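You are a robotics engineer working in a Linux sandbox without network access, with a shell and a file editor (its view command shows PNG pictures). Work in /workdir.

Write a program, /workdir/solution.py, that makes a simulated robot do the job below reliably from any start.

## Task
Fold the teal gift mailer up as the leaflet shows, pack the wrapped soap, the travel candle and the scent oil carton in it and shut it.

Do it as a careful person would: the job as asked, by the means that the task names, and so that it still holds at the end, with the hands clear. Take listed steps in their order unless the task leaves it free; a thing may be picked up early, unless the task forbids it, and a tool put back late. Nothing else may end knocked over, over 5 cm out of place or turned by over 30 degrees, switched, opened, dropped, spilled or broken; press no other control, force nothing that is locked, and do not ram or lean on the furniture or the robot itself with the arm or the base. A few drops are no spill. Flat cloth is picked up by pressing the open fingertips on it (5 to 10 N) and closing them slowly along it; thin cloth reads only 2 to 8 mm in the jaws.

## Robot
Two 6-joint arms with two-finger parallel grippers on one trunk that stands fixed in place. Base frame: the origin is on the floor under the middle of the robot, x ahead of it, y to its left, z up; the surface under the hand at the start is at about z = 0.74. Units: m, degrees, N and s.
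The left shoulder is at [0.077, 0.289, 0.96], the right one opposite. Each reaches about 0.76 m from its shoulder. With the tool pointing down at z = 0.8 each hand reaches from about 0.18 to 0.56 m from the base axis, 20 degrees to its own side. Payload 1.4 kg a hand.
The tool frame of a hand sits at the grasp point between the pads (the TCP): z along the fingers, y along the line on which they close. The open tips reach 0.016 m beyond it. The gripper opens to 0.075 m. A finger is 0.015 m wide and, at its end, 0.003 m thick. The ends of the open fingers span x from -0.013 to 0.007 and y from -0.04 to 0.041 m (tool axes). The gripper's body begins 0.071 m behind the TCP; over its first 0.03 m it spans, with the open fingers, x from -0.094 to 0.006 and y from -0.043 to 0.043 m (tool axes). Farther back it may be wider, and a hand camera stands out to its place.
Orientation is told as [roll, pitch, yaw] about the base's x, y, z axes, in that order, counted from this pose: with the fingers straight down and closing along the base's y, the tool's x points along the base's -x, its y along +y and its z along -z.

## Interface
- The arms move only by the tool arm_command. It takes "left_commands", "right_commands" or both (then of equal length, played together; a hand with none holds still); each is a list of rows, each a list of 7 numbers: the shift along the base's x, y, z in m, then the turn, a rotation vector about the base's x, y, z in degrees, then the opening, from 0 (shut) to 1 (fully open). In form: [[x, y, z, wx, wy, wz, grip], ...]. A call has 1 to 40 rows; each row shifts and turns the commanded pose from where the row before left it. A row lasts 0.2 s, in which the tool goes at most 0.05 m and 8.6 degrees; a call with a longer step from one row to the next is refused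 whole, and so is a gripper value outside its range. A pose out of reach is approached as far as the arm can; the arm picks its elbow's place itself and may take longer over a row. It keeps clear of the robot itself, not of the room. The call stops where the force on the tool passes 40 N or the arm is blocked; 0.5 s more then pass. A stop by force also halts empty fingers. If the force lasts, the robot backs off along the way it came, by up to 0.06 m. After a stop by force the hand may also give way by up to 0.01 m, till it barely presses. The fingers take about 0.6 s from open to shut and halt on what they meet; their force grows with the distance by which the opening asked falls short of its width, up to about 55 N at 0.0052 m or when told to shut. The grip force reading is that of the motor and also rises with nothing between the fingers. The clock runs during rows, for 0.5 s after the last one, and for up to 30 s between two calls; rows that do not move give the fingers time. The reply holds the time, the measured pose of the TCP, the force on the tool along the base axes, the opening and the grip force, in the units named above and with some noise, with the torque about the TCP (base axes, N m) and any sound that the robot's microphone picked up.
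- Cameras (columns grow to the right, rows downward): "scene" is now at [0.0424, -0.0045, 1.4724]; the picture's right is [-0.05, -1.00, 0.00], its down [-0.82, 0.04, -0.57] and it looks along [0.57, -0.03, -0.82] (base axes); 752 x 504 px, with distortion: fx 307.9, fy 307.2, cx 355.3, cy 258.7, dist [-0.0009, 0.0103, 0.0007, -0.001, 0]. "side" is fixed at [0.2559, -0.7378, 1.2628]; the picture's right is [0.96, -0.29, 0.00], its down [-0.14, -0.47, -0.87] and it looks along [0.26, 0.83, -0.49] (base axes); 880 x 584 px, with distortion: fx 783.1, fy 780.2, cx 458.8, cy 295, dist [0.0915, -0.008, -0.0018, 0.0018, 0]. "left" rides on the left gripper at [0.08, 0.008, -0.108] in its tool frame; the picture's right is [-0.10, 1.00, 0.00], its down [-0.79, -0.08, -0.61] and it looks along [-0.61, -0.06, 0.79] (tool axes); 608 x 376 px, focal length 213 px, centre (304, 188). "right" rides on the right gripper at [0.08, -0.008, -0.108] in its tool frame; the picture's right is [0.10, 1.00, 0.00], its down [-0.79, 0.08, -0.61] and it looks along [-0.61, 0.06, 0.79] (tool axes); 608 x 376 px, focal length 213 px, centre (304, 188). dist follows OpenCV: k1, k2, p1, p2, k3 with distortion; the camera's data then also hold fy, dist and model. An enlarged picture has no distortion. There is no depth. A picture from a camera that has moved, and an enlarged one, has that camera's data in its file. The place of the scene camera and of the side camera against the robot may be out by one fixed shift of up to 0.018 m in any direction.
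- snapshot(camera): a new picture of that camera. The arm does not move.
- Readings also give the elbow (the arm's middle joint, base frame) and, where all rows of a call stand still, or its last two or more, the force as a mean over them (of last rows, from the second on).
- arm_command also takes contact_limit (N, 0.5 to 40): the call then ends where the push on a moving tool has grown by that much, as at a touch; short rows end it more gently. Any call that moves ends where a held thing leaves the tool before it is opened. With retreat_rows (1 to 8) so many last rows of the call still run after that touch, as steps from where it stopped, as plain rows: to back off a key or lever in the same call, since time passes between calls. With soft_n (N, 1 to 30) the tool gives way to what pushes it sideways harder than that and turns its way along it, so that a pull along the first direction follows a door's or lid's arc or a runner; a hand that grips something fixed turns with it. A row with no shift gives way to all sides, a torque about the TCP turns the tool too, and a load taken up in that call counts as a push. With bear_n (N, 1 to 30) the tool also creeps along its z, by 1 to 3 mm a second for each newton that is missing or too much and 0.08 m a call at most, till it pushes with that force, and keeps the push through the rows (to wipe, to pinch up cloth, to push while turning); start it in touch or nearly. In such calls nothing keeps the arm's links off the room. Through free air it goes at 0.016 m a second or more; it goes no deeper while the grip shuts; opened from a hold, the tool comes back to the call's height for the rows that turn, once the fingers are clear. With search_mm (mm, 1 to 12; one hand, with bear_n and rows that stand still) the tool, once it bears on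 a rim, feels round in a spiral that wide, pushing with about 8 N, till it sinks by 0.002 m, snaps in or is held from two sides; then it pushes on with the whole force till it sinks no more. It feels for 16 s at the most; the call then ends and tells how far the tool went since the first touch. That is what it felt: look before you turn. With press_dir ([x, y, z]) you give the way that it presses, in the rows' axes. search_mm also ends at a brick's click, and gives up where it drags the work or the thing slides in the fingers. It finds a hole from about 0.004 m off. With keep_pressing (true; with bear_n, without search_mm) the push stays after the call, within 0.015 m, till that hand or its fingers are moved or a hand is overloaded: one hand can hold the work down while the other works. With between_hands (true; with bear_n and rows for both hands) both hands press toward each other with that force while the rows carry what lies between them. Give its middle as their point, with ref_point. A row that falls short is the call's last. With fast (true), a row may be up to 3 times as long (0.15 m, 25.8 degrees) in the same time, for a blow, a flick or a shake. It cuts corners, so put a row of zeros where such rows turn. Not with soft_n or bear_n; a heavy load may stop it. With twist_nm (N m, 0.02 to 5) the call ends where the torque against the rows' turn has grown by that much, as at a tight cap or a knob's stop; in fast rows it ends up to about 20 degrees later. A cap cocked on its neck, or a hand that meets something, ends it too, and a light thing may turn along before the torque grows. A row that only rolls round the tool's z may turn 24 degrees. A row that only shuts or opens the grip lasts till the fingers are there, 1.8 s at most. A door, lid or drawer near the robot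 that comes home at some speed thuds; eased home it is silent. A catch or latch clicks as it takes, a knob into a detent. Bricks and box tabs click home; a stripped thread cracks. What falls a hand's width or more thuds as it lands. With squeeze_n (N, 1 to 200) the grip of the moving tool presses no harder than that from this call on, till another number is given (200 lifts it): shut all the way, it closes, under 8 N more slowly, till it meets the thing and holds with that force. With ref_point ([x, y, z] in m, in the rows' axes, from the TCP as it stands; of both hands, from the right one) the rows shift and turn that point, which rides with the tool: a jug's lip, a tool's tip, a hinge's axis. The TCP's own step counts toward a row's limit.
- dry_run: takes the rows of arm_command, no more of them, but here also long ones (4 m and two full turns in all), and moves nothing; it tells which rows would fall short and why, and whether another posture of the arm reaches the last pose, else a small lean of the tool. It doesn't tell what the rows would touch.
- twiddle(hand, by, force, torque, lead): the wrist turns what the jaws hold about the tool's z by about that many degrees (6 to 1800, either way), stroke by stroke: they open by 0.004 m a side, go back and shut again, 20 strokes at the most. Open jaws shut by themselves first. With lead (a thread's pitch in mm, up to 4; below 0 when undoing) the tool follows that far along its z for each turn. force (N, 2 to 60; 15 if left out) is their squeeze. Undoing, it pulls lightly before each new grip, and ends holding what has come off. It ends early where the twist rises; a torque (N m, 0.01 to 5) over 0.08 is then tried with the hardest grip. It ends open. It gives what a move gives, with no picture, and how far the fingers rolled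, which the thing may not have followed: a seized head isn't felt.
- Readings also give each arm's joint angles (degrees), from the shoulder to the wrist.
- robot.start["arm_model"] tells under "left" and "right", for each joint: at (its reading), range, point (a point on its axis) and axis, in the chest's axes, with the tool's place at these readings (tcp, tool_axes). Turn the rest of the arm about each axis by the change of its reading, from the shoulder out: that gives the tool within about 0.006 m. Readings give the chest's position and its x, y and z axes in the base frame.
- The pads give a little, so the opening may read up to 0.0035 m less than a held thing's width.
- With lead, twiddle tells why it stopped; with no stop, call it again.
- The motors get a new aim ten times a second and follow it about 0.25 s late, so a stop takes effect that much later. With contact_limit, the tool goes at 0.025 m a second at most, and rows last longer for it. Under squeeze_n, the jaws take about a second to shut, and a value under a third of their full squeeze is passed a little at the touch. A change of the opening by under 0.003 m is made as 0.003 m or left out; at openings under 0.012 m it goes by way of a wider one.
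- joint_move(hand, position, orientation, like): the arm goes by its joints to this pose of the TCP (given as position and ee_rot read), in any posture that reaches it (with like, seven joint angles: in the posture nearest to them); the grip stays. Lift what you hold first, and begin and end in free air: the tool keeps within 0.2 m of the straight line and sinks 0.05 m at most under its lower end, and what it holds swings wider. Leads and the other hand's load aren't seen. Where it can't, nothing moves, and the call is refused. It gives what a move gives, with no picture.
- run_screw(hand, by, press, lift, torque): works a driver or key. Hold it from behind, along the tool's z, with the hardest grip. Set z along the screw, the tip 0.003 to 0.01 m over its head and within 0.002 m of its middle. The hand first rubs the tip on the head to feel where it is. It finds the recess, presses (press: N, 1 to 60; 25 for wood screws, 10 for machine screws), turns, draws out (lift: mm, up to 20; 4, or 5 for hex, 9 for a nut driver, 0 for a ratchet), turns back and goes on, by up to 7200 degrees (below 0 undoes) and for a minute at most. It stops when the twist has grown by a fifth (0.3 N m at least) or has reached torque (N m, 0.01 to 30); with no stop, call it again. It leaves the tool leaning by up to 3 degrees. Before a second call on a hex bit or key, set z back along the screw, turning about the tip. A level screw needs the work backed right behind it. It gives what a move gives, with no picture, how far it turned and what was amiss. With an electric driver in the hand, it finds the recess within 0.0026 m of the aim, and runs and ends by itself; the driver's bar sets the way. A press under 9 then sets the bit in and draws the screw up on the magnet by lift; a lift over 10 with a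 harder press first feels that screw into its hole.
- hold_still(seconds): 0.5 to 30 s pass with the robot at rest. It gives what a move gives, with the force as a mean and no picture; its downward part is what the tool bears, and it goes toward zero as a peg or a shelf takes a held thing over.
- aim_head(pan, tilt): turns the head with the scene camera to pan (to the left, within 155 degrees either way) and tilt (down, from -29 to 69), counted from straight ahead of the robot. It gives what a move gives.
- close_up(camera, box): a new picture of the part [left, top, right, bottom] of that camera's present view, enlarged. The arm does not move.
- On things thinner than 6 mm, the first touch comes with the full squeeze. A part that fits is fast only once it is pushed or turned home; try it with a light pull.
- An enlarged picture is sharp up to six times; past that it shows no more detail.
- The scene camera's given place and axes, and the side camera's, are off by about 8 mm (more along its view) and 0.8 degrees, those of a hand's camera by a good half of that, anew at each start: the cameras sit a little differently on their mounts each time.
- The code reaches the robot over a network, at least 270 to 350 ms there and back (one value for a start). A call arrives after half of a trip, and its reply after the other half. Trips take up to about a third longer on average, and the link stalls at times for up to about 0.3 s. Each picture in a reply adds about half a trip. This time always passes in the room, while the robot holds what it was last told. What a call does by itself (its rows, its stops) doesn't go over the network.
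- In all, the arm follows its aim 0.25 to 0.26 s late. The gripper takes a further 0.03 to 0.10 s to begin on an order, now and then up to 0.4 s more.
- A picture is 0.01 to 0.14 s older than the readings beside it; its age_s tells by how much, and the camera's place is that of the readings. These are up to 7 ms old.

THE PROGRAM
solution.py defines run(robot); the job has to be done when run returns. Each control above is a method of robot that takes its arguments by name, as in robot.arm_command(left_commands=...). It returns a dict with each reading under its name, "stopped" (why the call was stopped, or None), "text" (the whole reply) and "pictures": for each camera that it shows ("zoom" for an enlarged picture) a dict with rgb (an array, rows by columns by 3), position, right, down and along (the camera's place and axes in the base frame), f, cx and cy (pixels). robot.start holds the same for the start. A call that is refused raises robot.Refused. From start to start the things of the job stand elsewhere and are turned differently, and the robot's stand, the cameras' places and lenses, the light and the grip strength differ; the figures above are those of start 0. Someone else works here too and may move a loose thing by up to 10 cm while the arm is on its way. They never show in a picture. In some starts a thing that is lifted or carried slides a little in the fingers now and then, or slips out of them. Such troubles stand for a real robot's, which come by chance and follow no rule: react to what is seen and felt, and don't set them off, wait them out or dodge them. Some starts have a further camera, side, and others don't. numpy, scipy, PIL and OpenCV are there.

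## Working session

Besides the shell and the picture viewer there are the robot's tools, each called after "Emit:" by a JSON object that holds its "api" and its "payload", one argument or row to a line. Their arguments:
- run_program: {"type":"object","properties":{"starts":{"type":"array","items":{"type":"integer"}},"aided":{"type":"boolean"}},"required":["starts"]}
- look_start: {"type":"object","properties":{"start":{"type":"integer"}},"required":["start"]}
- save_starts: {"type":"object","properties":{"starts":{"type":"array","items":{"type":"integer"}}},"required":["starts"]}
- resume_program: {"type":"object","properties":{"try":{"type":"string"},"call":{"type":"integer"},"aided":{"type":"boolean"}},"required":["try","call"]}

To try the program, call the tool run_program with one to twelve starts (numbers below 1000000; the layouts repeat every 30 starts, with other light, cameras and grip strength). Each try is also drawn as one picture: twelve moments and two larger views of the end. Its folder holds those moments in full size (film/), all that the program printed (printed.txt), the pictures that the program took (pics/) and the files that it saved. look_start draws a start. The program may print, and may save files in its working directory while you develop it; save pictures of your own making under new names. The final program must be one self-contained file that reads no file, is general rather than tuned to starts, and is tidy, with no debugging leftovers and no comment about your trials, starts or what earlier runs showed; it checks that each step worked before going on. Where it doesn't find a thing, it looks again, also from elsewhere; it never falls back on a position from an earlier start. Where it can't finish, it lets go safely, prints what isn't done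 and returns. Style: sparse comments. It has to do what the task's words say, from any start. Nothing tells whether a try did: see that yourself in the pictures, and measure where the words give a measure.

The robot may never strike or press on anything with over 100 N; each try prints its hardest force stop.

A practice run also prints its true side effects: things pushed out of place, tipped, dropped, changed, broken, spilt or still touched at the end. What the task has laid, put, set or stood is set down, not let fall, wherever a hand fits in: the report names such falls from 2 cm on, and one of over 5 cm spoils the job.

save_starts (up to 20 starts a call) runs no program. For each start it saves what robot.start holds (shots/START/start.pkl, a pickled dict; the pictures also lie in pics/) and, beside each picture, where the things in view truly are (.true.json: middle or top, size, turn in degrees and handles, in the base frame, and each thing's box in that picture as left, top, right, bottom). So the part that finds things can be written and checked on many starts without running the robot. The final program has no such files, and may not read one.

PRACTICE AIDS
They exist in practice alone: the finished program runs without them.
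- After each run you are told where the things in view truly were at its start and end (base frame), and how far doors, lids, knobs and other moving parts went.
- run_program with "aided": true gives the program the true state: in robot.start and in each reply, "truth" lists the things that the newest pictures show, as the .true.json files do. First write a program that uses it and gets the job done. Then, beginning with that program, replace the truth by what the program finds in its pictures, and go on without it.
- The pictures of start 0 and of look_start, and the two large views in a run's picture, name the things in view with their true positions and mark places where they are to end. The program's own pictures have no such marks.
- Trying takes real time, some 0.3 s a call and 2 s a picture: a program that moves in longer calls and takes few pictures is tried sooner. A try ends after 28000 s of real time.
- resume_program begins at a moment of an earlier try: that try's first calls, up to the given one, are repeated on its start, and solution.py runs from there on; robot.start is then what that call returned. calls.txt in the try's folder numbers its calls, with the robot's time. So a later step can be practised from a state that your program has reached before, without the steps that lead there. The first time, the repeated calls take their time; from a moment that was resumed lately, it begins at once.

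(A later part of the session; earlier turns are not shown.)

```bash
cd /workdir && cat src/g.py
```

```text
# ---------------------------------------------------------------- handling the card


def jut(rot, direction):
    """How far the end of a finger stands out from its middle in a direction."""
    x, _, z = direction @ rot
    return max(6.2 * x, -4.5 * x) + 1.3 * (1 - z)


def pressing(point, rot, force=0.0):
    return Way(point + jut(rot, -EZ) * EZ, rot, 0, -force * EZ)


def behind(mailer, name, point, rot, push=0.0, draw=0.0, clear=0.0):
    """A fingertip on the outside of a panel, pushing it in and toward its crease."""
    (axes, shift), outward = mailer.frames()[name], PANELS[name].outward
    normal = axes[:, 2]
    return Way(axes @ vec(*point, 0) + shift - (jut(rot, normal) + clear) * normal, rot, 0,
               push * normal - draw * axes @ outward)


def moment(name, angle, rest):
    """Roughly what it takes, in N mm, to bend a crease from its rest to an angle."""
    kind = name if isinstance(name, str) else name[0]
    limit = {'front': 230, 'back': 230, 'lid': 170, 'tuck': 140, 'front ear': 50, 'back ear': 50}.get(kind, 105)
    return limit * np.clip((angle - rest) / max(12, 0.7 * rest), 0, 1)


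def rest_after(peak):
    """The angle to which a crease springs back."""
    return max(0.0, 0.6 * (peak - 16))


def first_fit(options, margin):
    """The first option with a good margin of reach, or else the best one."""
    best = (-np.inf, None)
    for option in options:
        best = max(best, (margin(option), option), key=lambda pair: pair[0])
        if best[0] > 6:
            break
    if best[0] < 2: say('   posture', best[1] if isinstance(best[1], tuple) else '', best[0])  # dev
    return best[1]


class Handler(Station):
    untouched = False  # nothing has been folded since the last look
    room = 16  # how much bare table the folding needs round the blank

    def easiest(self, side, options, ways):
        return first_fit(options, lambda option: min(map(self.hands.arms[side].margin, ways(option))))

    def stance(self, side, postures, point, force=0.0, height=CARD):
        """Tool axes with which a fingertip can bear on a point of the mailer."""
        m = self.mailer
        return m.rot @ posture(*self.easiest(
            side, postures, lambda p: [pressing(m.at(*point, height), m.rot @ posture(*p), force)]))

    def travel(self, side, way, height=90):
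        """Go to a waypoint by way of a safe height, slowing down toward the end."""
        tip, rot = self.hands.pose(side)
        level = max(TABLE + height, min(tip[2], way.tip[2]))
        drop = max(0, level - way.tip[2])
        self.hands.move({side: [Way((*tip[:2], max(level, tip[2])), rot, self.hands.gaps[side]), way.but(drop * EZ)]
                         + [way.but(z * EZ) for z in (26, 13, 5, 0) if z < drop]}, rest=2)
        self.hands.trim(side)
        if self.untouched:
            self.confirm()

    def press(self, spots, force):
        """Set fingertips on the card and bear down: spots gives a point and tool axes for each hand."""
        for side, (point, rot) in spots.items():
            self.travel(side, pressing(point + 8 * EZ, rot))
        self.hands.move({s: [pressing(p - 2 * EZ, rot)] * 2 + [pressing(p, rot, force)]
                         for s, (p, rot) in spots.items()}, step=8)

    def hold(self, side, point, postures, force, height=CARD):
        self.press({side: (self.mailer.at(*point, height), self.stance(side, postures, point, force, height))}, force)

    def lift_off(self, *sides, height=30):
        ways = {s: Way(*self.hands.pose(s), self.hands.gaps[s]) for s in sides}
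        self.hands.move({s: [way, way.but(height * EZ)] for s, way in ways.items()})

    def pry(self, side, name, edge, span, rot, top):
        """Bend a flat flap up with one hand: one finger bears on the card behind the crease, the
        other takes the flap by its cut edge, and the hand rocks over the first."""
        hands, panel = self.hands, PANELS[name]
        out, axis = self.mailer.rot @ panel.outward, self.mailer.rot @ panel.axis
        pivot = self.mailer.at(*edge, CARD + jut(rot, -EZ)) - span * out

        def rocked(angle, lift, gap, inner=0.0, outer=0.0):
            half = turn(axis, angle) @ out * (gap / 2 + 1)
            return Way(pivot + half + lift * EZ, turn(axis, angle) @ rot, gap,
                       -(inner + outer) * EZ, (inner - outer) * np.cross(half, EZ))

        wide = span + 5
        self.travel(side, rocked(-2.3, 6, wide))
        hands.move({side: [rocked(-2.3, -2, wide)] * 2 + [rocked(-2.3, 0, wide, 22, 5)]}, step=6)
        hands.move({side: rocked(-2.3, 0, span - 1, 22, 5).but(gap=0)}, squeeze_n=12, rest=7)
        tr(self, f'pinched {hands.gap(side):.1f}', side)  # dev
        if hands.gap(side) < span - 15:
            self.room += 6 * (name == ('inner', RIGHT))
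            raise Halted('the edge is not in the jaws')
        hands.move({side: [rocked(a, 0, span - 1, 25, -min(3, a / 4)).but(gap=0) for a in np.linspace(0, top, 8)]})
        tr(self, f'rocked {hands.gap(side):.1f}', side)  # dev
        hands.move({side: [rocked(top, 0, span - 1, 12).but(gap=span + 12)] * 2 + [
            rocked(top / 2, 0, span + 12, 4), rocked(top / 2, 50, span + 12)]}, squeeze_n=200)

    def sweep(self, side, path, angles, most=4.0):
        """Follow path(angle, extra push) through the angles, pushing harder where the fingertip falls behind."""
        extra, self.untouched = 0.0, False
        for start, end in zip(angles, angles[1:]):
            steps = np.linspace(start, end, 4)[1:]
            for _ in range(3):
                self.hands.move({side: [path(a, extra) for a in steps]}, step=12)
                way = path(end, 0.0)
                lag = (way.tip - self.hands.tip(side)) @ unit(path(end, 1.0).force - way.force)
                extra, steps = np.clip(extra + 0.15 * lag, 0, most), [end]
                trace(self, f'  a{end:.0f} extra {extra:.1f}', side, way)  # dev
                if lag < 5:
                    break

    def follow(self, side, ways, most, gain=0.11, near=5.5):
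        """Take the fingertip through the waypoints, with more force where it is held back. Returns its last lag."""
        hands, extra, self.untouched = self.hands, np.zeros(3), False
        for way in ways:
            for _ in range(3):
                hands.move({side: way.but(force=way.force + extra)}, step=10)
                lag = way.tip - hands.tip(side)
                extra = np.clip(extra + gain * lag, -most, most)
                trace(self, f'  gap {way.gap:.0f} extra {extra @ self.mailer.rot}', side, way)  # dev
                if np.linalg.norm(lag) < near:
                    break
            if np.linalg.norm(lag) > 16:
                break
        return np.linalg.norm(lag)

    def on_wall(self, side, place, lean, down=0.0):
        """Jaws shut on the top of a side wall."""
        m, along = Mailer(place), -12 if self.mailer.angles['wing', side] < 45 else -19
        return Way(m.at(along, 90 * side, 39), m.rot @ posture(lean), 0, -down * EZ)

    def grip_wall(self, side, down, *places):
        """Take the box by a side wall, in a way that also suits these other places."""
        place, leans = self.mailer.place, (33, 39, 44, 27) if self.mailer.angles['wing', side] < 45 else (40, 45, 36)
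        lean = self.easiest(side, leans, lambda b: [self.on_wall(side, p, b, down) for p in (place, *places)])
        way = self.on_wall(side, place, lean)
        self.travel(side, way.but(38 * EZ, gap=30), height=110)
        self.hands.move({side: way.but(gap=30)}, step=15, rest=1)
        self.hands.move({side: way}, squeeze_n=25, rest=5)
        if not 6 < self.hands.gap(side) < 12:
            self.attend(side)
            raise Halted('the wall is not in the jaws')
        self.hands.move({side: self.on_wall(side, place, lean, down)}, step=8)
        return lean

    def let_go_wall(self, side):
        way = Way(*self.hands.pose(side), 28)
        self.hands.move({side: [way.but(gap=0), way, way, way.but(-45 * way.rot[:, 2]), way.but(
            -45 * way.rot[:, 2] + 50 * EZ)]}, step=20, squeeze_n=200)

    def slide_box(self, route):
        """Slide the box along a list of places, held by a side wall."""
        side = max(filter(self.mailer.stands, SIDES),
                   key=lambda s: min(self.hands.arms[s].margin(self.on_wall(s, p, 36)) for p in (route[0], route[-1])))
        lean = self.grip_wall(side, 1.0, route[-1])
        self.hands.move({side: [self.on_wall(side, p, lean, 1.0) for p in route]}, step=15, rest=2)
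        self.let_go_wall(side)
        self.mailer.place = route[-1].copy()

    def slide_blank(self, route, force=6):
        """Slide the unfolded mailer along a list of places, with a fingertip on each side panel."""
        def ways(side, lean, places):
            rot = posture(lean[0], side * lean[1], side * lean[2])
            return [pressing(Mailer(place).at(-10, 118 * side, CARD), rot, force) for place in places]

        def margin(side, lean):
            places = route[::2] + route[-1:]
            return min(self.hands.arms[side].margin(way, Mailer(place, self.mailer.angles).surface())
                       for place, way in zip(places, ways(side, lean, places)))

        leans = ((10, 15, 0), (15, 30, -45), (25, 38, -45), (0, 15, -60), (-12, 15, -80), (-22, 10, -80))
        paths = {s: ways(s, first_fit(leans, lambda lean: margin(s, lean)), route) for s in SIDES}
        self.press({s: (self.mailer.at(-10, 118 * s, CARD), path[0].rot) for s, path in paths.items()}, force)
        drag = 0.42 * force + 2
        self.hands.move({s: [b.but(force=b.force + drag * unit(b.tip - a.tip)) for a, b in zip(path, path[1:])]
                         for s, path in paths.items()}, step=15, rest=1)
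        self.lift_off(*SIDES)
        self.mailer.place = route[-1].copy()

    def route(self, ideal, room, slack=1.5):
        """A way over the bare table to the best place for the work, or None if the mailer lies well enough.
        Each row of ideal gives a y, and the x and heading that suit the arms there."""
        m, table = self.mailer, self.table
        foot = m.local(m.surface())
        foot = foot[foot[:, 2] < 65]
        shift, (ys, xs, headings) = np.mean([arm.shift for arm in self.hands.arms.values()], 0), np.array(ideal).T
        fingers = [vec(x, 222 * side, 0) for side in SIDES if not m.stands(side) for x in (-25, 5)]

        def clearance(place, extra=()):
            return table.clearance(np.vstack([foot, *extra]) @ turn(EZ, place[2]).T + place)

        def cost(place):
            x, y = place[:2] - shift[:2]
            overhang = max(0, table.edge + 95 - place[0])
            return (((x - np.interp(y, ys, xs)) / 22) ** 2 + ((place[2] - np.interp(y, ys, headings)) / 4.5) ** 2
                    + ((y - ys[0]) / 60) ** 2 + (overhang / 8) ** 2)

        def way_to(goal, ahead, aside):
            stops = [m.place, m.place + aside * EY, goal + vec(ahead, aside, 0), goal + ahead * EX, goal]
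            return [m.place] + [p for a, b in zip(stops, stops[1:]) for p in np.linspace(
                a, b, int(np.ceil(np.linalg.norm((b - a) * [1, 1, 3]) / 25)) + 1)[1:]]

        now, cramped = clearance(m.place), max(0, 0.75 * room - clearance(m.place, fingers))
        places = np.mgrid[340:500:8, 20:360:8, -6:26:2].reshape(3, -1).T.astype(float)
        for goal in sorted(places, key=cost):
            if cost(m.place) + cramped / 2 < 1.15 * cost(goal) + slack:
                return None
            if clearance(goal, fingers) >= room:
                routes = [way_to(goal, ahead, aside) for ahead in (0, 24) for aside in (0, 40, 80, 130)]
                routes = [route for route in routes if min(map(clearance, route)) >= min(now - 3, 8)]
                if routes:
                    return min(routes, key=lambda route: sum(3 + max(0, 26 - clearance(p)) for p in route))
        return None
```

Emit:
{"api": "run_program", "payload": {
  "starts": [306,316,332,342,355]
}}

```text
start 306: the program ran to its end; ended at 1194 s after 511 calls; force stops 0; side effects: none; picture: runs/127_start306/film.png
truly, at the start (base frame, m): teal gift mailer middle [0.384, 0.332, 0.741], turned -63.0 degrees; wrapped soap middle [0.345, -0.182, 0.759], turned -21.0 degrees; teal gift mailer inside top [0.387, 0.334, 0.743], turned -63.0 degrees; travel candle middle [0.384, -0.101, 0.761], turned -24.0 degrees; scent oil carton middle [0.412, -0.02, 0.761], turned -29.0 degrees; teal gift mailer front wall middle [0.311, 0.295, 0.741], turned to 0.0 degrees (shut 90.0, open 0.0); teal gift mailer right front ear middle [0.363, 0.194, 0.741], turned to -0.0 degrees (shut 90.0, open 0.0); teal gift mailer left front ear middle [0.261, 0.397, 0.741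], turned to -0.0 degrees (shut 90.0, open 0.0); teal gift mailer right outer wall middle [0.438, 0.224, 0.741], turned to -0.0 degrees (shut 90.0, open 0.0); teal gift mailer right wall top middle [0.452, 0.196, 0.741], turned to 0.0 degrees (shut 90.0, open 0.0); teal gift mailer left outer wall middle [0.329, 0.44, 0.741], turned to -0.0 degrees (shut 90.0, open 0.0); teal gift mailer right inner wall middle [0.466, 0.169, 0.741], turned to 0.0 degrees (shut 90.0, open 0.0); teal gift mailer back wall middle [0.456, 0.369, 0.741], turned to -0.0 degrees (shut 90.0, open 0.0); teal gift mailer left wall top middle [0.315, 0.467, 0.741], turned to 0.0 degrees (shut 90.0, open 0.0); teal gift mailer right back ear middle [0.506, 0.267, 0.741], turned to 0.0 degrees (shut 90.0, open 0.0); teal gift mailer left inner wall middle [0.301, 0.494, 0.741], turned to 0.0 degrees (shut 90.0, open 0.0)
truly, at the end (base frame, m): teal gift mailer middle [0.425, 0.175, 0.741], turned -92.0 degrees; wrapped soap middle [0.424, 0.13, 0.753], turned -2.0 degrees; teal gift mailer inside top [0.429, 0.175, 0.743], turned -92.0 degrees; travel candle middle [0.437, 0.185, 0.755], turned -55.0 degrees; scent oil carton middle [0.428, 0.227, 0.755], turned -1.0 degrees; teal gift mailer left front ear middle [0.396, 0.266, 0.768], turned to 89.5 degrees (shut 90.0, open 0.0); teal gift mailer left wall top middle [0.427, 0.266, 0.796], turned to 90.8 degrees (shut 90.0, open 0.0); teal gift mailer left outer wall middle [0.427, 0.269, 0.769], turned to 89.5 degrees (shut 90.0, open 0.0); teal gift mailer left inner wall middle [0.427, 0.262, 0.769], turned to 88.4 degrees (shut 90.0, open 0.0); teal gift mailer left lid wing middle [0.427, 0.256, 0.774], turned to 93.5 degrees (shut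 90.0, open 0.0); teal gift mailer left back ear middle [0.457, 0.265, 0.767], turned to 89.5 degrees (shut 90.0, open 0.0); teal gift mailer front wall middle [0.37, 0.177, 0.769], turned to 89.1 degrees (shut 90.0, open 0.0); teal gift mailer tuck flap middle [0.373, 0.177, 0.768], turned to 88.4 degrees (shut 90.0, open 0.0); teal gift mailer lid middle [0.425, 0.175, 0.794], turned to 91.1 degrees (shut 90.0, open 0.0); gift goods board middle [0.381, -0.099, 0.744], turned -24.0 degrees; teal gift mailer back wall middle [0.478, 0.174, 0.769], turned to 91.4 degrees (shut 90.0, open 0.0)
truly, parts that move: teal gift mailer front wall turns from 90 (shut) to 0 (open) degrees: 0 at the start, 0 to 148.7 on the way, 89.1 at the end; teal gift mailer right front ear turns from 90 (shut) to 0 (open) degrees: -0 at the start, -33.1 to 171.8 on the way, 89.5 at the end; teal gift mailer left front ear turns from 90 (shut) to 0 (open) degrees: -0 at the start, -33.1 to 151.7 on the way, 89.5 at the end; teal gift mailer right outer wall turns from 90 (shut) to 0 (open) degrees: -0 at the start, -0.1 to 91.7 on the way, 89.5 at the end; teal gift mailer right wall top turns from 90 (shut) to 0 (open) degrees: 0 at the start, 0 to 88.6 on the way, 85.3 at the end; teal gift mailer left outer wall turns from 90 (shut) to 0 (open) degrees: -0 at the start, -0.1 to 90.5 on the way, 89.5 at the end; teal gift mailer right inner wall turns from 90 (shut) to 0 (open) degrees: 0 at the start, 0 to 110.7 on the way, 93.9 at the end; teal gift mailer back wall turns from 90 (shut) to 0 (open) degrees: -0 at the start, -0 to 148.4 on the way, 91.4 at the end
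 look 323 [429.3 177.6   0. ] 0.76/239 
  goods [11. 11.  2.]/-54 [ -1. -46.   2.]/-0 [ -13. -197.    9.]/-29
== packscentoil1 call 324 t=844
   posture  -4.7
  gripped 23.8 5.5 [ 0.2 -1.  -1.8]
  set 23.8 [-7.  54.  12.2] r:[-6. 57. 21.] F[ 0.2  0.1 -3. ] |  |  
  look 340 [428.9 177.6   0.1] 0.73/232 
  goods [11. 11.  2.]/36 [ -1. -46.   2.]/-0 [ 1. 52.  2.]/1
== fold_tuck1 call 341 t=880
  landed 86.6 bare 0.5 off -1.4 l:[-11.  87.  65.] F[ 1.7 -1.3 -3.5] |  |  
  bearing bare 0.0 l:[-12.  87.  64.] F[  0.5  -0.5 -23.3] |  |  
  astride 2.2 r:[ 56. -24. 174.] F[ 0.  -0.3  0. ] l:[-12.  87.  62.] F[  0.4  -0.5 -23.3] |  |  
  tuck 2.2 r:[114. -26. 136.] F[ 3.7  1.6 -1.7] |  |  
  eased r:[ 77. -24. 164.] F[-1.6 -1.5  0.5] |  |  
  look 357 [429.1 177.4   0.2] 0.81/334 lid=-14 tuck=64 Rwi=2
== fold_wing-1 call 357 t=919
  peak r:[ 75. -50. 105.] F[ 1.8  1.2 -1.5] l:[-12.  90.  40.] F[ -0.6   0.4 -14. ] |  |  
  look 387 [429.  177.9   0.1] 0.75/307 Rwi=43
== fold_wing-2 call 387 t=973
  peak r:[ 73. -48. 106.] F[ 2.8  1.5 -1.2] l:[-11.  89.  38.] F[ -1.3   0.3 -12.4] |  |  
  look 409 [429.  178.3   0.1] 0.79/356 Rwi=88
== fold_wing1 call 409 t=1017
  peak l:[ 73.  51. 106.] F[ 2.9 -1.6 -2. ] r:[-20. -86.  39.] F[ -0.   -0.6 -13.8] |  |  
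  look 441 [428.5 180.    0. ] 0.74/327 Lwi=93
== crease_lid1 call 441 t=1074
  landed 86.3 bare 0.0 off -1.7 r:[-12. -86.  61.] F[ 0.3  0.5 -0.9] |  |  
  bearing bare 0.0 r:[-14. -83.  61.] F[ -1.   -2.3 -19.6] |  |  
  look 463 [427.  176.5  -1.1] 0.59/212 lid=33
  lid 30.3 65.1
== tuck_in1 call 467 t=1126
  landed 87.3 bare 0.0 off -2.2 r:[-13. -87.  61.] F[ 0.2  0.3 -0.7] |  |  
  landed 88.0 bare 0.0 off -1.5 r:[-13. -88.  61.] F[ 0.1  0.1 -0.5] |  |  
  bearing bare 0.0 r:[-15. -86.  61.] F[ -0.9  -2.4 -19.3] |  |  
  stage 5.1 l:[-18. -22. 102.] F[-0.4  1.8  0.5] |  |  
   hidden 0.0
  stage 6.0 l:[-21. -23.  84.] F[-2.9  2.7 -0.4] |  |  
   hidden 0.0
  stage 3.9 l:[-23. -22.  72.] F[-2.5  1.9 -0.4] |  |  
   hidden 0.0
  over l:[-28. -22.  77.] F[-3.1  1.5 -0.2] r:[-15. -86.  61.] F[ -0.8  -2.3 -19.4] |  |  
  ! 501 arm_command stopped in row 1 (left hand): the held thing left the tool; the commanded pose is now the measured one []
  over l:[-43. -20.  76.] F[-0.7  0.7 -1.2] |  |  
  pressed 2.6 l:[-42. -21.  67.] F[ -0.7  -0.6 -18. ] r:[ -45. -127.   90.] F[-0.3 -0.5  3.3] |  |  
  look 507 [427.6 176.8  -1. ] 0.57/171 lid=90 tuck=88
  lid 89.3 88
The mailer is folded, packed and shut.
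== end call 511 t=1194

start 316: the program ran to its end; ended at 1200 s after 527 calls; force stops 2, the hardest at 57 N; side effects: none; picture: runs/127_start316/film.png
truly, at the start (base frame, m): teal gift mailer middle [0.33, 0.225, 0.741], turned -98.0 degrees; wrapped soap middle [0.274, -0.272, 0.759], turned -13.0 degrees; teal gift mailer inside top [0.334, 0.224, 0.743], turned -98.0 degrees; travel candle middle [0.303, -0.187, 0.761], turned -16.0 degrees; scent oil carton middle [0.32, -0.103, 0.761], turned -21.0 degrees; gift goods board middle [0.299, -0.186, 0.744], turned -16.0 degrees; teal gift mailer back wall middle [0.411, 0.213, 0.741], turned to -0.0 degrees (shut 90.0, open 0.0); teal gift mailer right back ear middle [0.393, 0.101, 0.741], turned to 0.0 degrees (shut 90.0, open 0.0); teal gift mailer right outer wall middle [0.312, 0.105, 0.741], turned to -0.0 degrees (shut 90.0, open 0.0); teal gift mailer right wall top middle [0.308, 0.074, 0.741], turned to 0.0 degrees (shut 90.0, open 0.0); teal gift mailer front wall middle [0.25, 0.236, 0.741], turned to 0.0 degrees (shut 90.0, open 0.0); teal gift mailer right front ear middle [0.234, 0.124, 0.741], turned to -0.0 degrees (shut 90.0, open 0.0); teal gift mailer right inner wall middle [0.303, 0.044, 0.741], turned to 0.0 degrees (shut 90.0, open 0.0); teal gift mailer right lid wing middle [0.476, 0.1, 0.741], turned to 0.0 degrees (shut 90.0, open 0.0); teal gift mailer lid middle [0.49, 0.201, 0.741], turned to -0.0 degrees (shut 90.0, open 0.0); teal gift mailer left back ear middle [0.426, 0.325, 0.741], turned to 0.0 degrees (shut 90.0, open 0.0)
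truly, at the end (base frame, m): teal gift mailer middle [0.426, 0.076, 0.741], turned -92.0 degrees; wrapped soap middle [0.419, 0.037, 0.753], turned -1.0 degrees; teal gift mailer inside top [0.43, 0.076, 0.743], turned -92.0 degrees; travel candle middle [0.441, 0.091, 0.755], turned -69.0 degrees; scent oil carton middle [0.426, 0.135, 0.755], turned 0.0 degrees; gift goods board middle [0.296, -0.187, 0.744], turned -15.0 degrees; teal gift mailer left front ear middle [0.398, 0.168, 0.768], turned to 89.5 degrees (shut 90.0, open 0.0); teal gift mailer left wall top middle [0.429, 0.167, 0.796], turned to 93.3 degrees (shut 90.0, open 0.0); teal gift mailer left outer wall middle [0.429, 0.17, 0.769], turned to 89.5 degrees (shut 90.0, open 0.0); teal gift mailer left inner wall middle [0.429, 0.163, 0.769], turned to 86.0 degrees (shut 90.0, open 0.0); teal gift mailer left lid wing middle [0.429, 0.156, 0.774], turned to 97.4 degrees (shut 90.0, open 0.0); teal gift mailer left back ear middle [0.459, 0.165, 0.767], turned to 89.5 degrees (shut 90.0, open 0.0); teal gift mailer front wall middle [0.372, 0.078, 0.769], turned to 89.1 degrees (shut 90.0, open 0.0); teal gift mailer tuck flap middle [0.375, 0.078, 0.768], turned to 88.3 degrees (shut 90.0, open 0.0)
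truly, parts that move: teal gift mailer back wall turns from 90 (shut) to 0 (open) degrees: -0 at the start, -0.1 to 149 on the way, 91.3 at the end; teal gift mailer right back ear turns from 90 (shut) to 0 (open) degrees: 0 at the start, -27.8 to 164.6 on the way, 89.5 at the end; teal gift mailer right outer wall turns from 90 (shut) to 0 (open) degrees: -0 at the start, -0.1 to 90.6 on the way, 89.5 at the end; teal gift mailer right wall top turns from 90 (shut) to 0 (open) degrees: 0 at the start, 0 to 97.6 on the way, 93.8 at the end; teal gift mailer front wall turns from 90 (shut) to 0 (open) degrees: 0 at the start, 0 to 150.7 on the way, 89.1 at the end; teal gift mailer right front ear turns from 90 (shut) to 0 (open) degrees: -0 at the start, -39.8 to 168.7 on the way, 89.5 at the end; teal gift mailer right inner wall turns from 90 (shut) to 0 (open) degrees: 0 at the start, 0 to 109.8 on the way, 85.4 at the end; teal gift mailer right lid wing turns from 90 (shut) to 0 (open) degrees: 0 at the start, 0 to 172 on the way, 92 at the end
  0.6] 0.77/245 
  goods [12. 13.  2.]/23 [ -5. -42.   2.]/0 [-116. -184.    9.]/-21
== packscentoil1 call 355 t=878
   posture (159.31253814697266, 31, 9) -10.7
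   turn 159.3 64.6 4 24.7
  gripped 23.7 7.0 [ 1.9 -0.2  4.4]
  set 23.7 [-119.2 -190.7   13.3] r:[-120. -189.   10.] F[-0.2 -0.1  0.6] |  |  
  look 368 [443.4  70.9   0.6] 0.76/241 
  goods [12. 13.  2.]/23 [ -5. -42.   2.]/0 [-115. -180.    9.]/64
== packscentoil2 call 369 t=906
  gripped 23.7 5.8 [ 1.3 -1.2  1. ]
  set 23.7 [-7.  56.1 11.7] r:[-8. 58. 13.] F[ 0.2  0.1 -2. ] |  |  
  look 385 [443.4  70.9   0.6] 0.75/239 
  goods [12. 13.  2.]/23 [ -5. -42.   2.]/0 [-3. 57.  2.]/2
== fold_tuck1 call 386 t=941
  landed 85.7 bare 0.0 off -2.3 l:[-10.  86.  64.] F[ 0.7 -0.8 -2.8] |  |  
  landed 86.4 bare 0.0 off -1.6 l:[-12.  86.  64.] F[ 1.4 -1.  -3.6] |  |  
  bearing bare 0.0 l:[-13.  87.  62.] F[ -0.3   0.5 -22.1] |  |  
  astride 2.3 r:[ 57. -26. 171.] F[-0.3 -0.2  0.4] l:[-13.  87.  61.] F[ -0.4   0.6 -22.1] |  |  
  tuck 2.3 r:[115. -30. 139.] F[ 5.9  3.  -2.8] |  |  
  eased r:[ 79. -27. 163.] F[-1.6 -0.4  0.5] |  |  
  look 404 [445.4  69.8   0.2] 0.74/303 lid=-12 tuck=62 Lwi=-0
== fold_wing-1 call 404 t=982
  peak r:[ 72. -49. 108.] F[ 2.7  1.4 -1.5] l:[-11.  89.  37.] F[ -2.3   0.7 -11.1] |  |  
  look 430 [444.4  69.4  -0.4] 0.69/297 Rwi=92
== fold_wing1 call 430 t=1031
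  peak l:[ 75.  50. 107.] F[ 2.  -2.4 -2.6] r:[-21. -86.  38.] F[ -0.4  -0.8 -13.4] |  |  
  look 461 [444.5  71.2  -0.7] 0.67/287 Lwi=97
== crease_lid1 call 461 t=1087
  landed 87.6 bare 0.0 off -0.4 r:[-11. -88.  61.] F[ 0.4  0.8 -1.8] |  |  
  bearing bare 0.0 r:[-13. -84.  60.] F[ -1.4  -2.6 -18.8] |  |  
  look 486 [442.   66.4  -2.1] 0.60/195 lid=40 tuck=59
  lid 36.8 64.8
== tuck_in1 call 490 t=1140
  landed 88.2 bare 0.0 off -1.3 r:[-12. -88.  62.] F[ 0.3  0.8 -1.6] |  |  
  bearing bare 0.0 r:[-14. -86.  60.] F[ -0.9  -2.  -19.9] |  |  
  stage 2.0 l:[-23. -20. 102.] F[ 4.2 -1.5 -3.8] |  |  
   hidden 0.0
  stage 2.7 l:[-25. -21.  84.] F[ 3.5 -1.  -4.3] |  |  
   hidden 0.0
  stage 3.7 l:[-25. -21.  75.] F[ 2.5 -0.9 -4.6] |  |  
   hidden 0.0
  over l:[-39. -20.  73.] F[-2.1  1.  -1.4] r:[-14. -86.  60.] F[ -0.8  -2.  -19.9] |  |  
  over l:[-39. -19.  76.] F[-1.9  1.1 -1.4] |  |  
  pressed 3.0 l:[-39. -19.  67.] F[ -1.3  -0.6 -17.9] r:[ -32. -119.  104.] F[-0.3 -1.   1.2] |  |  
  look 523 [441.   65.9  -2.2] 0.55/164 lid=90 tuck=88
  lid 87.7 88
The mailer is folded, packed and shut.
== end call 527 t=1200

start 332: the program ran to its end; ended at 1187 s after 504 calls; force stops 0; side effects: none; picture: runs/127_start332/film.png
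truly, at the start (base frame, m): teal gift mailer middle [0.455, 0.201, 0.741], turned -97.0 degrees; wrapped soap middle [0.475, -0.156, 0.759], turned -35.0 degrees; teal gift mailer inside top [0.459, 0.2, 0.743], turned -97.0 degrees; travel candle middle [0.534, -0.087, 0.761], turned -38.0 degrees; scent oil carton middle [0.581, -0.016, 0.761], turned -43.0 degrees; teal gift mailer front wall middle [0.375, 0.211, 0.741], turned to 0.0 degrees (shut 90.0, open 0.0); teal gift mailer right front ear middle [0.361, 0.098, 0.741], turned to -0.0 degrees (shut 90.0, open 0.0); teal gift mailer right outer wall middle [0.439, 0.081, 0.741], turned to -0.0 degrees (shut 90.0, open 0.0); teal gift mailer left front ear middle [0.39, 0.324, 0.741], turned to -0.0 degrees (shut 90.0, open 0.0); teal gift mailer right wall top middle [0.435, 0.05, 0.741], turned to 0.0 degrees (shut 90.0, open 0.0); teal gift mailer left outer wall middle [0.471, 0.321, 0.741], turned to -0.0 degrees (shut 90.0, open 0.0); teal gift mailer right inner wall middle [0.431, 0.02, 0.741], turned to 0.0 degrees (shut 90.0, open 0.0); teal gift mailer back wall middle [0.536, 0.19, 0.741], turned to -0.0 degrees (shut 90.0, open 0.0); teal gift mailer right back ear middle [0.52, 0.078, 0.741], turned to 0.0 degrees (shut 90.0, open 0.0); teal gift mailer left wall top middle [0.475, 0.351, 0.741], turned to 0.0 degrees (shut 90.0, open 0.0); teal gift mailer left back ear middle [0.549, 0.303, 0.741], turned to 0.0 degrees (shut 90.0, open 0.0)
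truly, at the end (base frame, m): teal gift mailer middle [0.419, 0.086, 0.741], turned -91.0 degrees; wrapped soap middle [0.42, 0.039, 0.753], turned -1.0 degrees; teal gift mailer inside top [0.423, 0.086, 0.743], turned -91.0 degrees; travel candle middle [0.437, 0.096, 0.755], turned -61.0 degrees; scent oil carton middle [0.422, 0.138, 0.755], turned 3.0 degrees; teal gift mailer left front ear middle [0.391, 0.176, 0.768], turned to 89.5 degrees (shut 90.0, open 0.0); teal gift mailer left wall top middle [0.422, 0.176, 0.796], turned to 93.3 degrees (shut 90.0, open 0.0); teal gift mailer left outer wall middle [0.422, 0.179, 0.769], turned to 89.5 degrees (shut 90.0, open 0.0); teal gift mailer left inner wall middle [0.422, 0.172, 0.769], turned to 85.9 degrees (shut 90.0, open 0.0); teal gift mailer left lid wing middle [0.422, 0.167, 0.774], turned to 90.4 degrees (shut 90.0, open 0.0); teal gift mailer left back ear middle [0.451, 0.175, 0.767], turned to 89.5 degrees (shut 90.0, open 0.0); teal gift mailer front wall middle [0.365, 0.087, 0.769], turned to 89.2 degrees (shut 90.0, open 0.0); teal gift mailer tuck flap middle [0.368, 0.087, 0.768], turned to 88.2 degrees (shut 90.0, open 0.0); teal gift mailer lid middle [0.42, 0.086, 0.794], turned to 91.3 degrees (shut 90.0, open 0.0)
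truly, parts that move: teal gift mailer front wall turns from 90 (shut) to 0 (open) degrees: 0 at the start, 0 to 149.6 on the way, 89.2 at the end; teal gift mailer right front ear turns from 90 (shut) to 0 (open) degrees: -0 at the start, -36.6 to 171.2 on the way, 89.5 at the end; teal gift mailer right outer wall turns from 90 (shut) to 0 (open) degrees: -0 at the start, -0.1 to 90.6 on the way, 89.5 at the end; teal gift mailer left front ear turns from 90 (shut) to 0 (open) degrees: -0 at the start, -36.6 to 152.5 on the way, 89.5 at the end; teal gift mailer right wall top turns from 90 (shut) to 0 (open) degrees: 0 at the start, 0 to 95.2 on the way, 92.6 at the end; teal gift mailer left outer wall turns from 90 (shut) to 0 (open) degrees: -0 at the start, -0.1 to 90.5 on the way, 89.5 at the end; teal gift mailer right inner wall turns from 90 (shut) to 0 (open) degrees: 0 at the start, -0.1 to 110.9 on the way, 86.6 at the end; teal gift mailer back wall turns from 90 (shut) to 0 (open) degrees: -0 at the start, -0 to 150.1 on the way, 91.2 at the end
93450927734375, 31, 0) -3.6
   posture (-42.693450927734375, 31, 0) -3.6
   posture (-42.693450927734375, 31, 0) -1.4
   posture (-42.693450927734375, 31, 0) 1.4
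   posture  -1.6
   pull 150 47.3
  look 339 [410.6  95.    1.8] 0.73/234 
  goods [16. 11.  2.]/-60 [ -0. -46.   2.]/1 [  62. -212.    9.]/-45
== packscentoil2 call 340 t=874
  gripped 23.9 7.4 [-0.6  2.1  0.1]
  set 23.7 [-7.  54.4 11.7] r:[-8. 56. 16.] F[ 0.5  0.4 -2.9] |  |  
  look 356 [410.6  95.    1.8] 0.71/228 
  goods [16. 11.  2.]/-60 [ -0. -46.   2.]/1 [-0. 52.  2.]/4
== fold_tuck1 call 357 t=910
  landed 87.5 bare 2.0 off 2.8 l:[-12.  88.  64.] F[ 1.4 -1.8 -4.1] |  |  
  landed 84.4 bare 0.0 off -0.3 l:[-8. 84. 64.] F[ 0.2 -0.7 -2.6] |  |  
  bearing bare 0.2 l:[-8. 84. 63.] F[ -1.1   0.9 -20.9] |  |  
  astride 2.3 r:[ 58. -24. 172.] F[-0.8 -1.   0.5] l:[-8. 84. 61.] F[ -1.1   0.9 -21. ] |  |  
  tuck 2.3 r:[117. -28. 141.] F[ 3.   1.1 -2.2] |  |  
  eased r:[ 79. -25. 165.] F[-1.6 -0.9  0.4] |  |  
  look 375 [416.2  91.1  -0.1] 0.76/309 lid=-13 tuck=63
== fold_wing-1 call 375 t=953
  peak r:[ 72. -48. 106.] F[ 0.7 -0.3 -0.3] l:[-12.  90.  39.] F[ -0.5   0.3 -13.8] |  |  
  look 407 [415.2  91.1  -0.5] 0.69/297 Lwi=0 Rwi=91
== fold_wing1 call 407 t=1010
  peak l:[ 74.  52. 107.] F[ 3.3 -1.9 -2.1] r:[-18. -91.  40.] F[ -0.1   0.  -14.7] |  |  
  look 436 [415.3  90.   -0.6] 0.68/290 Lwi=90
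== crease_lid1 call 436 t=1066
  landed 87.2 bare 0.0 off -0.8 r:[-11. -87.  61.] F[ 0.2  0.6 -1.2] |  |  
  bearing bare 0.0 r:[ -8. -89.  60.] F[ -1.   -0.5 -20.4] |  |  
  look 461 [415.3  89.5  -0.8] 0.55/186 lid=40 tuck=59
  lid 36.6 66.8
== tuck_in1 call 465 t=1121
  landed 88.0 bare 0.0 off -1.5 r:[-11. -88.  62.] F[ 0.4  0.6 -1.5] |  |  
  bearing bare 0.0 r:[ -9. -89.  62.] F[ -1.2  -1.1 -20.1] |  |  
  stage 0.7 l:[-24. -22. 102.] F[ 3.1 -0.1 -1.5] |  |  
   hidden 0.0
  stage 6.0 l:[-30. -22.  78.] F[0.5 2.4 1.9] |  |  
   hidden 0.0
  stage 2.5 l:[-29. -22.  70.] F[1.7 0.8 0.1] |  |  
   hidden 0.0
  ! 493 arm_command stopped in row 7 (left hand): the held thing left the tool; the commanded pose is now the measured one []
  over l:[-43. -19.  71.] F[-0.9  0.3 -1.6] r:[ -9. -87.  61.] F[-0.2 -0.9 -1.4] |  |  
  over l:[-45. -18.  75.] F[-0.9  0.6 -1.4] |  |  
  pressed 1.9 l:[-43. -18.  66.] F[ -0.8  -0.9 -17.9] r:[ -33. -117.  104.] F[-1.1 -1.7  2.4] |  |  
  look 500 [415.2  91.8  -0.7] 0.59/175 lid=90 tuck=88
  lid 87.0 88
The mailer is folded, packed and shut.
== end call 504 t=1186

start 342: the program ran to its end; ended at 1185 s after 496 calls; force stops 0; side effects: none; picture: runs/127_start342/film.png
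truly, at the start (base frame, m): teal gift mailer middle [0.502, 0.259, 0.741], turned -84.0 degrees; wrapped soap middle [0.529, -0.028, 0.759], turned -139.0 degrees; teal gift mailer inside top [0.506, 0.259, 0.743], turned -84.0 degrees; travel candle middle [0.581, -0.102, 0.761], turned -142.0 degrees; scent oil carton middle [0.639, -0.164, 0.761], turned -147.0 degrees; teal gift mailer right front ear middle [0.433, 0.138, 0.741], turned to -0.0 degrees (shut 90.0, open 0.0); teal gift mailer front wall middle [0.421, 0.251, 0.741], turned to 0.0 degrees (shut 90.0, open 0.0); gift goods board middle [0.584, -0.099, 0.744], turned -142.0 degrees; teal gift mailer right inner wall middle [0.52, 0.078, 0.741], turned to 0.0 degrees (shut 90.0, open 0.0); teal gift mailer left front ear middle [0.411, 0.364, 0.741], turned to -0.0 degrees (shut 90.0, open 0.0); teal gift mailer right outer wall middle [0.514, 0.138, 0.741], turned to -0.0 degrees (shut 90.0, open 0.0); teal gift mailer right wall top middle [0.517, 0.108, 0.741], turned to 0.0 degrees (shut 90.0, open 0.0); teal gift mailer left outer wall middle [0.491, 0.379, 0.741], turned to -0.0 degrees (shut 90.0, open 0.0); teal gift mailer right back ear middle [0.593, 0.154, 0.741], turned to 0.0 degrees (shut 90.0, open 0.0); teal gift mailer left wall top middle [0.488, 0.41, 0.741], turned to 0.0 degrees (shut 90.0, open 0.0); teal gift mailer back wall middle [0.583, 0.267, 0.741], turned to -0.0 degrees (shut 90.0, open 0.0)
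truly, at the end (base frame, m): teal gift mailer middle [0.419, 0.121, 0.741], turned -86.0 degrees; wrapped soap middle [0.425, 0.071, 0.753], turned -176.0 degrees; teal gift mailer inside top [0.423, 0.121, 0.743], turned -86.0 degrees; travel candle middle [0.436, 0.134, 0.755], turned -160.0 degrees; scent oil carton middle [0.416, 0.173, 0.755], turned -171.0 degrees; teal gift mailer left front ear middle [0.382, 0.208, 0.768], turned to 89.5 degrees (shut 90.0, open 0.0); teal gift mailer left wall top middle [0.412, 0.211, 0.796], turned to 91.3 degrees (shut 90.0, open 0.0); teal gift mailer left outer wall middle [0.412, 0.214, 0.769], turned to 89.5 degrees (shut 90.0, open 0.0); teal gift mailer left inner wall middle [0.413, 0.207, 0.769], turned to 88.0 degrees (shut 90.0, open 0.0); teal gift mailer left lid wing middle [0.413, 0.202, 0.774], turned to 90.8 degrees (shut 90.0, open 0.0); teal gift mailer left back ear middle [0.442, 0.213, 0.767], turned to 89.5 degrees (shut 90.0, open 0.0); teal gift mailer front wall middle [0.365, 0.117, 0.769], turned to 89.1 degrees (shut 90.0, open 0.0); teal gift mailer tuck flap middle [0.368, 0.117, 0.768], turned to 88.3 degrees (shut 90.0, open 0.0); teal gift mailer lid middle [0.419, 0.121, 0.794], turned to 91.2 degrees (shut 90.0, open 0.0); teal gift mailer back wall middle [0.472, 0.125, 0.769], turned to 91.3 degrees (shut 90.0, open 0.0)
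truly, parts that move: teal gift mailer right front ear turns from 90 (shut) to 0 (open) degrees: -0 at the start, -35.2 to 171.8 on the way, 89.5 at the end; teal gift mailer front wall turns from 90 (shut) to 0 (open) degrees: 0 at the start, 0 to 149.5 on the way, 89.1 at the end; teal gift mailer right inner wall turns from 90 (shut) to 0 (open) degrees: 0 at the start, 0 to 111.1 on the way, 87.5 at the end; teal gift mailer left front ear turns from 90 (shut) to 0 (open) degrees: -0 at the start, -35.2 to 151.7 on the way, 89.5 at the end; teal gift mailer right outer wall turns from 90 (shut) to 0 (open) degrees: -0 at the start, -0.1 to 91.4 on the way, 89.5 at the end; teal gift mailer right wall top turns from 90 (shut) to 0 (open) degrees: 0 at the start, 0 to 94.5 on the way, 91.7 at the end; teal gift mailer left outer wall turns from 90 (shut) to 0 (open) degrees: -0 at the start, -0.1 to 90.5 on the way, 89.5 at the end; teal gift mailer right back ear turns from 90 (shut) to 0 (open) degrees: 0 at the start, -24.7 to 165.8 on the way, 89.5 at the end
.6] 0.80/256 Rto=80
  goods [17. 12.  2.]/-74 [ 101. -146.    9.]/38 [ 205. -288.    9.]/30
== packwrappeds1 call 327 t=861
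  gripped 49.7 10.1 [-0.7  0.   3.6]
   confirm 151.2
   confirm 121.6
  set 47.8 [ -7.  -44.7  13.6] r:[ -8. -44.  14.] F[ 0.4  0.  -1.7] |  |  
  look 343 [429.4 137.6   3.6] 0.74/238 
  goods [17. 12.  2.]/-74 [  0. -50.   2.]/-1 [ 201. -297.    9.]/29
== packscentoil1 call 344 t=896
  gripped 23.7 6.8 [-1.3 -0.2  2.6]
  set 23.7 [-7.  55.7 11.7] r:[-7. 56. 15.] F[ 0.8  0.5 -2.3] |  |  
  look 360 [429.4 137.6   3.6] 0.72/229 
  goods [17. 12.  2.]/-74 [  0. -50.   2.]/-1 [-0. 53.  2.]/5
== fold_tuck1 call 361 t=933
  landed 87.1 bare 0.5 off -0.9 l:[-11.  87.  63.] F[ 1.7 -1.9 -3.7] |  |  
  bearing bare 0.8 l:[-12.  88.  61.] F[  0.1  -0.3 -22.3] |  |  
  astride 2.3 r:[ 56. -25. 169.] F[-0.1 -0.5  0.4] l:[-12.  87.  62.] F[  0.1  -0.3 -22.5] |  |  
  tuck 2.5 r:[115. -24. 144.] F[ 2.5  0.1 -2.1] |  |  
  eased r:[ 78. -25. 164.] F[-1.4 -1.5  0.1] |  |  
  look 377 [432.4 137.7   4.7] 0.75/305 lid=-11 tuck=61
== fold_wing-1 call 377 t=973
  peak r:[ 71. -49. 103.] F[-0.5 -1.8  0.7] l:[-12.  90.  40.] F[ -0.1   0.2 -14.4] |  |  
  look 409 [432.  139.3   4.4] 0.72/313 Rwi=92
== fold_wing1 call 409 t=1028
  peak l:[ 71.  50. 107.] F[ 3.9 -2.3 -2.7] r:[-16. -89.  40.] F[ -0.8  -0.2 -13.4] |  |  
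  look 434 [433.  139.9   4.6] 0.74/314 Lwi=90
== crease_lid1 call 434 t=1076
  landed 86.7 bare 0.0 off -1.3 r:[ -9. -87.  61.] F[ 0.6  0.7 -1.1] |  |  
  bearing bare 0.0 r:[ -8. -86.  62.] F[ -0.7  -0.6 -20.7] |  |  
  look 456 [432.8 139.1   4.3] 0.56/203 lid=35
  lid 31.9 63.8
== tuck_in1 call 460 t=1126
  landed 89.2 bare 2.5 off 1.8 r:[ -9. -89.  60.] F[ 0.6  0.9 -1. ] |  |  
  bearing bare 2.5 r:[ -8. -89.  61.] F[ -0.8  -0.5 -20.7] |  |  
  stage 2.1 l:[-25. -21. 102.] F[ 5.6 -2.1 -4.6] |  |  
   hidden 0.0
  stage 6.1 l:[-30. -21.  78.] F[ 3.6 -0.  -0.7] |  |  
   hidden 0.0
  stage 2.6 l:[-29. -20.  70.] F[ 3.1 -0.5 -2. ] |  |  
   hidden 0.0
  ! 485 arm_command stopped in row 7 (left hand): the held thing left the tool; the commanded pose is now the measured one []
  over l:[-40. -20.  73.] F[-1.2  0.5 -1.4] r:[ -9. -88.  61.] F[-0.1 -0.7 -1.3] |  |  
  over l:[-42. -18.  75.] F[-1.1  0.7 -1.3] |  |  
  pressed 2.8 l:[-41. -19.  67.] F[ -0.8  -1.2 -18.8] r:[ -31. -119.  104.] F[-0.8 -1.1  1.4] |  |  
  look 492 [430.8 139.7   4.1] 0.57/165 lid=90 tuck=88
  lid 86.8 88
The mailer is folded, packed and shut.
== end call 496 t=1185

start 355: the program ran to its end; ended at 1142 s after 492 calls; force stops 1, the hardest at 40 N; side effects: none; picture: runs/127_start355/film.png
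truly, at the start (base frame, m): teal gift mailer middle [0.447, 0.223, 0.741], turned -99.0 degrees; wrapped soap middle [0.528, -0.04, 0.759], turned -153.0 degrees; teal gift mailer inside top [0.451, 0.222, 0.743], turned -99.0 degrees; travel candle middle [0.562, -0.124, 0.761], turned -156.0 degrees; scent oil carton middle [0.603, -0.198, 0.761], turned -161.0 degrees; teal gift mailer right front ear middle [0.351, 0.123, 0.741], turned to -0.0 degrees (shut 90.0, open 0.0); teal gift mailer front wall middle [0.367, 0.235, 0.741], turned to 0.0 degrees (shut 90.0, open 0.0); teal gift mailer right outer wall middle [0.429, 0.103, 0.741], turned to -0.0 degrees (shut 90.0, open 0.0); teal gift mailer right wall top middle [0.425, 0.073, 0.741], turned to 0.0 degrees (shut 90.0, open 0.0); teal gift mailer right inner wall middle [0.42, 0.043, 0.741], turned to 0.0 degrees (shut 90.0, open 0.0); teal gift mailer right back ear middle [0.51, 0.099, 0.741], turned to 0.0 degrees (shut 90.0, open 0.0); teal gift mailer left front ear middle [0.385, 0.347, 0.741], turned to -0.0 degrees (shut 90.0, open 0.0); teal gift mailer back wall middle [0.528, 0.211, 0.741], turned to -0.0 degrees (shut 90.0, open 0.0); teal gift mailer left outer wall middle [0.465, 0.343, 0.741], turned to -0.0 degrees (shut 90.0, open 0.0); teal gift mailer left wall top middle [0.47, 0.373, 0.741], turned to 0.0 degrees (shut 90.0, open 0.0); teal gift mailer right lid wing middle [0.593, 0.098, 0.741], turned to 0.0 degrees (shut 90.0, open 0.0)
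truly, at the end (base frame, m): teal gift mailer middle [0.429, 0.122, 0.741], turned -85.0 degrees; wrapped soap middle [0.435, 0.072, 0.753], turned -177.0 degrees; teal gift mailer inside top [0.433, 0.122, 0.743], turned -85.0 degrees; travel candle middle [0.445, 0.136, 0.755], turned -169.0 degrees; scent oil carton middle [0.427, 0.177, 0.755], turned -174.0 degrees; teal gift mailer left front ear middle [0.391, 0.209, 0.768], turned to 89.5 degrees (shut 90.0, open 0.0); teal gift mailer left wall top middle [0.422, 0.212, 0.797], turned to 86.8 degrees (shut 90.0, open 0.0); teal gift mailer left outer wall middle [0.422, 0.215, 0.769], turned to 89.5 degrees (shut 90.0, open 0.0); teal gift mailer left inner wall middle [0.422, 0.208, 0.77], turned to 92.4 degrees (shut 90.0, open 0.0); teal gift mailer left lid wing middle [0.423, 0.203, 0.774], turned to 90.7 degrees (shut 90.0, open 0.0); teal gift mailer left back ear middle [0.452, 0.214, 0.767], turned to 89.5 degrees (shut 90.0, open 0.0); teal gift mailer front wall middle [0.375, 0.117, 0.769], turned to 89.3 degrees (shut 90.0, open 0.0); teal gift mailer tuck flap middle [0.378, 0.117, 0.768], turned to 88.0 degrees (shut 90.0, open 0.0); teal gift mailer lid middle [0.43, 0.122, 0.794], turned to 91.5 degrees (shut 90.0, open 0.0); teal gift mailer back wall middle [0.483, 0.126, 0.769], turned to 91.0 degrees (shut 90.0, open 0.0)
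truly, parts that move: teal gift mailer right front ear turns from 90 (shut) to 0 (open) degrees: -0 at the start, -32.7 to 163.5 on the way, 89.5 at the end; teal gift mailer front wall turns from 90 (shut) to 0 (open) degrees: 0 at the start, 0 to 148.7 on the way, 89.3 at the end; teal gift mailer right outer wall turns from 90 (shut) to 0 (open) degrees: -0 at the start, -0.1 to 91.2 on the way, 89.5 at the end; teal gift mailer right wall top turns from 90 (shut) to 0 (open) degrees: 0 at the start, -0.4 to 94.5 on the way, 93.2 at the end; teal gift mailer right inner wall turns from 90 (shut) to 0 (open) degrees: 0 at the start, 0 to 111.2 on the way, 86 at the end; teal gift mailer right back ear turns from 90 (shut) to 0 (open) degrees: 0 at the start, -24.6 to 162.3 on the way, 89.5 at the end; teal gift mailer left front ear turns from 90 (shut) to 0 (open) degrees: -0 at the start, -32.7 to 151.6 on the way, 89.5 at the end; teal gift mailer back wall turns from 90 (shut) to 0 (open) degrees: -0 at the start, -0 to 148.1 on the way, 91 at the end
-2. ] |  |  
   HALTED the mailer has moved
  look 321 [439.1 120.3   4.8] 0.80/254 
  goods [16. 13.  2.]/-84 [  86. -165.    9.]/22 [ 152. -329.    9.]/15
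== packwrappeds2 call 322 t=818
  gripped 48.6 13.9 [ 0.3 -0.3  1.1]
  set 47.9 [ -7.  -44.   13.6] r:[ -8. -45.  16.] F[ 0.6  0.1 -2.1] |  |  
  look 338 [438.3 124.7   6. ] 0.75/237 lid=3
  goods [16. 13.  2.]/-84 [  1. -49.   2.]/-0 [ 146. -336.    9.]/14
== packscentoil1 call 339 t=852
  gripped 23.8 6.1 [-1.1  0.2  1.9]
  set 23.8 [-7.  56.7 11.7] r:[-6. 57. 14.] F[-0.  -0.1 -1.7] |  |  
  look 355 [438.4 124.8   6. ] 0.74/234 
  goods [16. 13.  2.]/-84 [  0. -49.   2.]/-0 [ 1. 55.  2.]/2
== fold_tuck1 call 356 t=888
  landed 85.3 bare 0.0 off -2.7 l:[-7. 85. 63.] F[ 0.6 -0.4 -2.6] |  |  
  landed 86.9 bare 0.5 off -1.1 l:[-10.  87.  63.] F[ 1.5 -1.  -3.6] |  |  
  bearing bare 0.5 l:[-10.  89.  61.] F[ -0.5   0.3 -21.6] |  |  
  astride 2.5 r:[ 56. -25. 170.] F[-0.3 -0.5  0.2] l:[-10.  90.  61.] F[ -0.5   0.3 -21.6] |  |  
  tuck 2.3 r:[118. -27. 143.] F[ 0.4 -0.8 -1.9] |  |  
  eased r:[ 81. -24. 165.] F[-3.  -2.7  1.2] |  |  
  look 374 [445.9 123.2   5.1] 0.75/304 lid=-12 tuck=63
== fold_wing-1 call 374 t=931
  peak r:[ 72. -49. 108.] F[ 0.9 -0.5 -0.3] l:[-11.  91.  38.] F[ -1.3   0.2 -12.1] |  |  
  look 404 [445.2 123.9   5. ] 0.73/304 Lwi=1 Rwi=90
== fold_wing1 call 404 t=985
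  peak l:[ 73.  50. 109.] F[ 2.9 -1.6 -1.8] r:[-18. -89.  41.] F[ -0.1  -0.1 -14.5] |  |  
  look 431 [445.2 124.    5.1] 0.72/298 Lwi=90
== crease_lid1 call 431 t=1035
  landed 86.3 bare 0.0 off -1.7 r:[-10. -86.  62.] F[ 0.1  0.2 -1. ] |  |  
  bearing bare 0.0 r:[-10. -85.  62.] F[ -0.9  -1.3 -20.4] |  |  
  look 455 [445.2 123.7   5.1] 0.62/177 lid=38 tuck=78
  lid 37.6 64.1
== tuck_in1 call 459 t=1087
  landed 88.1 bare 0.0 off -1.4 r:[-10. -88.  60.] F[-0.1 -0.1 -0.5] |  |  
  bearing bare 0.5 r:[-10. -88.  62.] F[ -0.9  -0.9 -20.5] |  |  
  stage 1.5 l:[-24. -21. 101.] F[ 4.6 -1.2 -3.4] |  |  
   hidden 0.0
  stage 3.9 l:[-29. -21.  79.] F[ 3.2  0.4 -1. ] |  |  
   hidden 0.0
  stage 1.8 l:[-28. -21.  73.] F[ 4.5 -2.  -5.1] |  |  
   hidden 0.0
  over l:[-40. -19.  71.] F[-1.7  0.9 -1. ] r:[-10. -86.  61.] F[ -1.1  -1.3 -20.2] |  |  
  over l:[-40. -18.  75.] F[-1.5  1.  -0.9] |  |  
  pressed 0.5 l:[-40. -19.  64.] F[ -1.1  -0.6 -17.3] r:[ -34. -116.  102.] F[-1.9 -2.4  2.9] |  |  
  look 488 [445.  123.7   5. ] 0.57/172 lid=90 tuck=88
  lid 87.8 88
The mailer is folded, packed and shut.
== end call 492 t=1142
```

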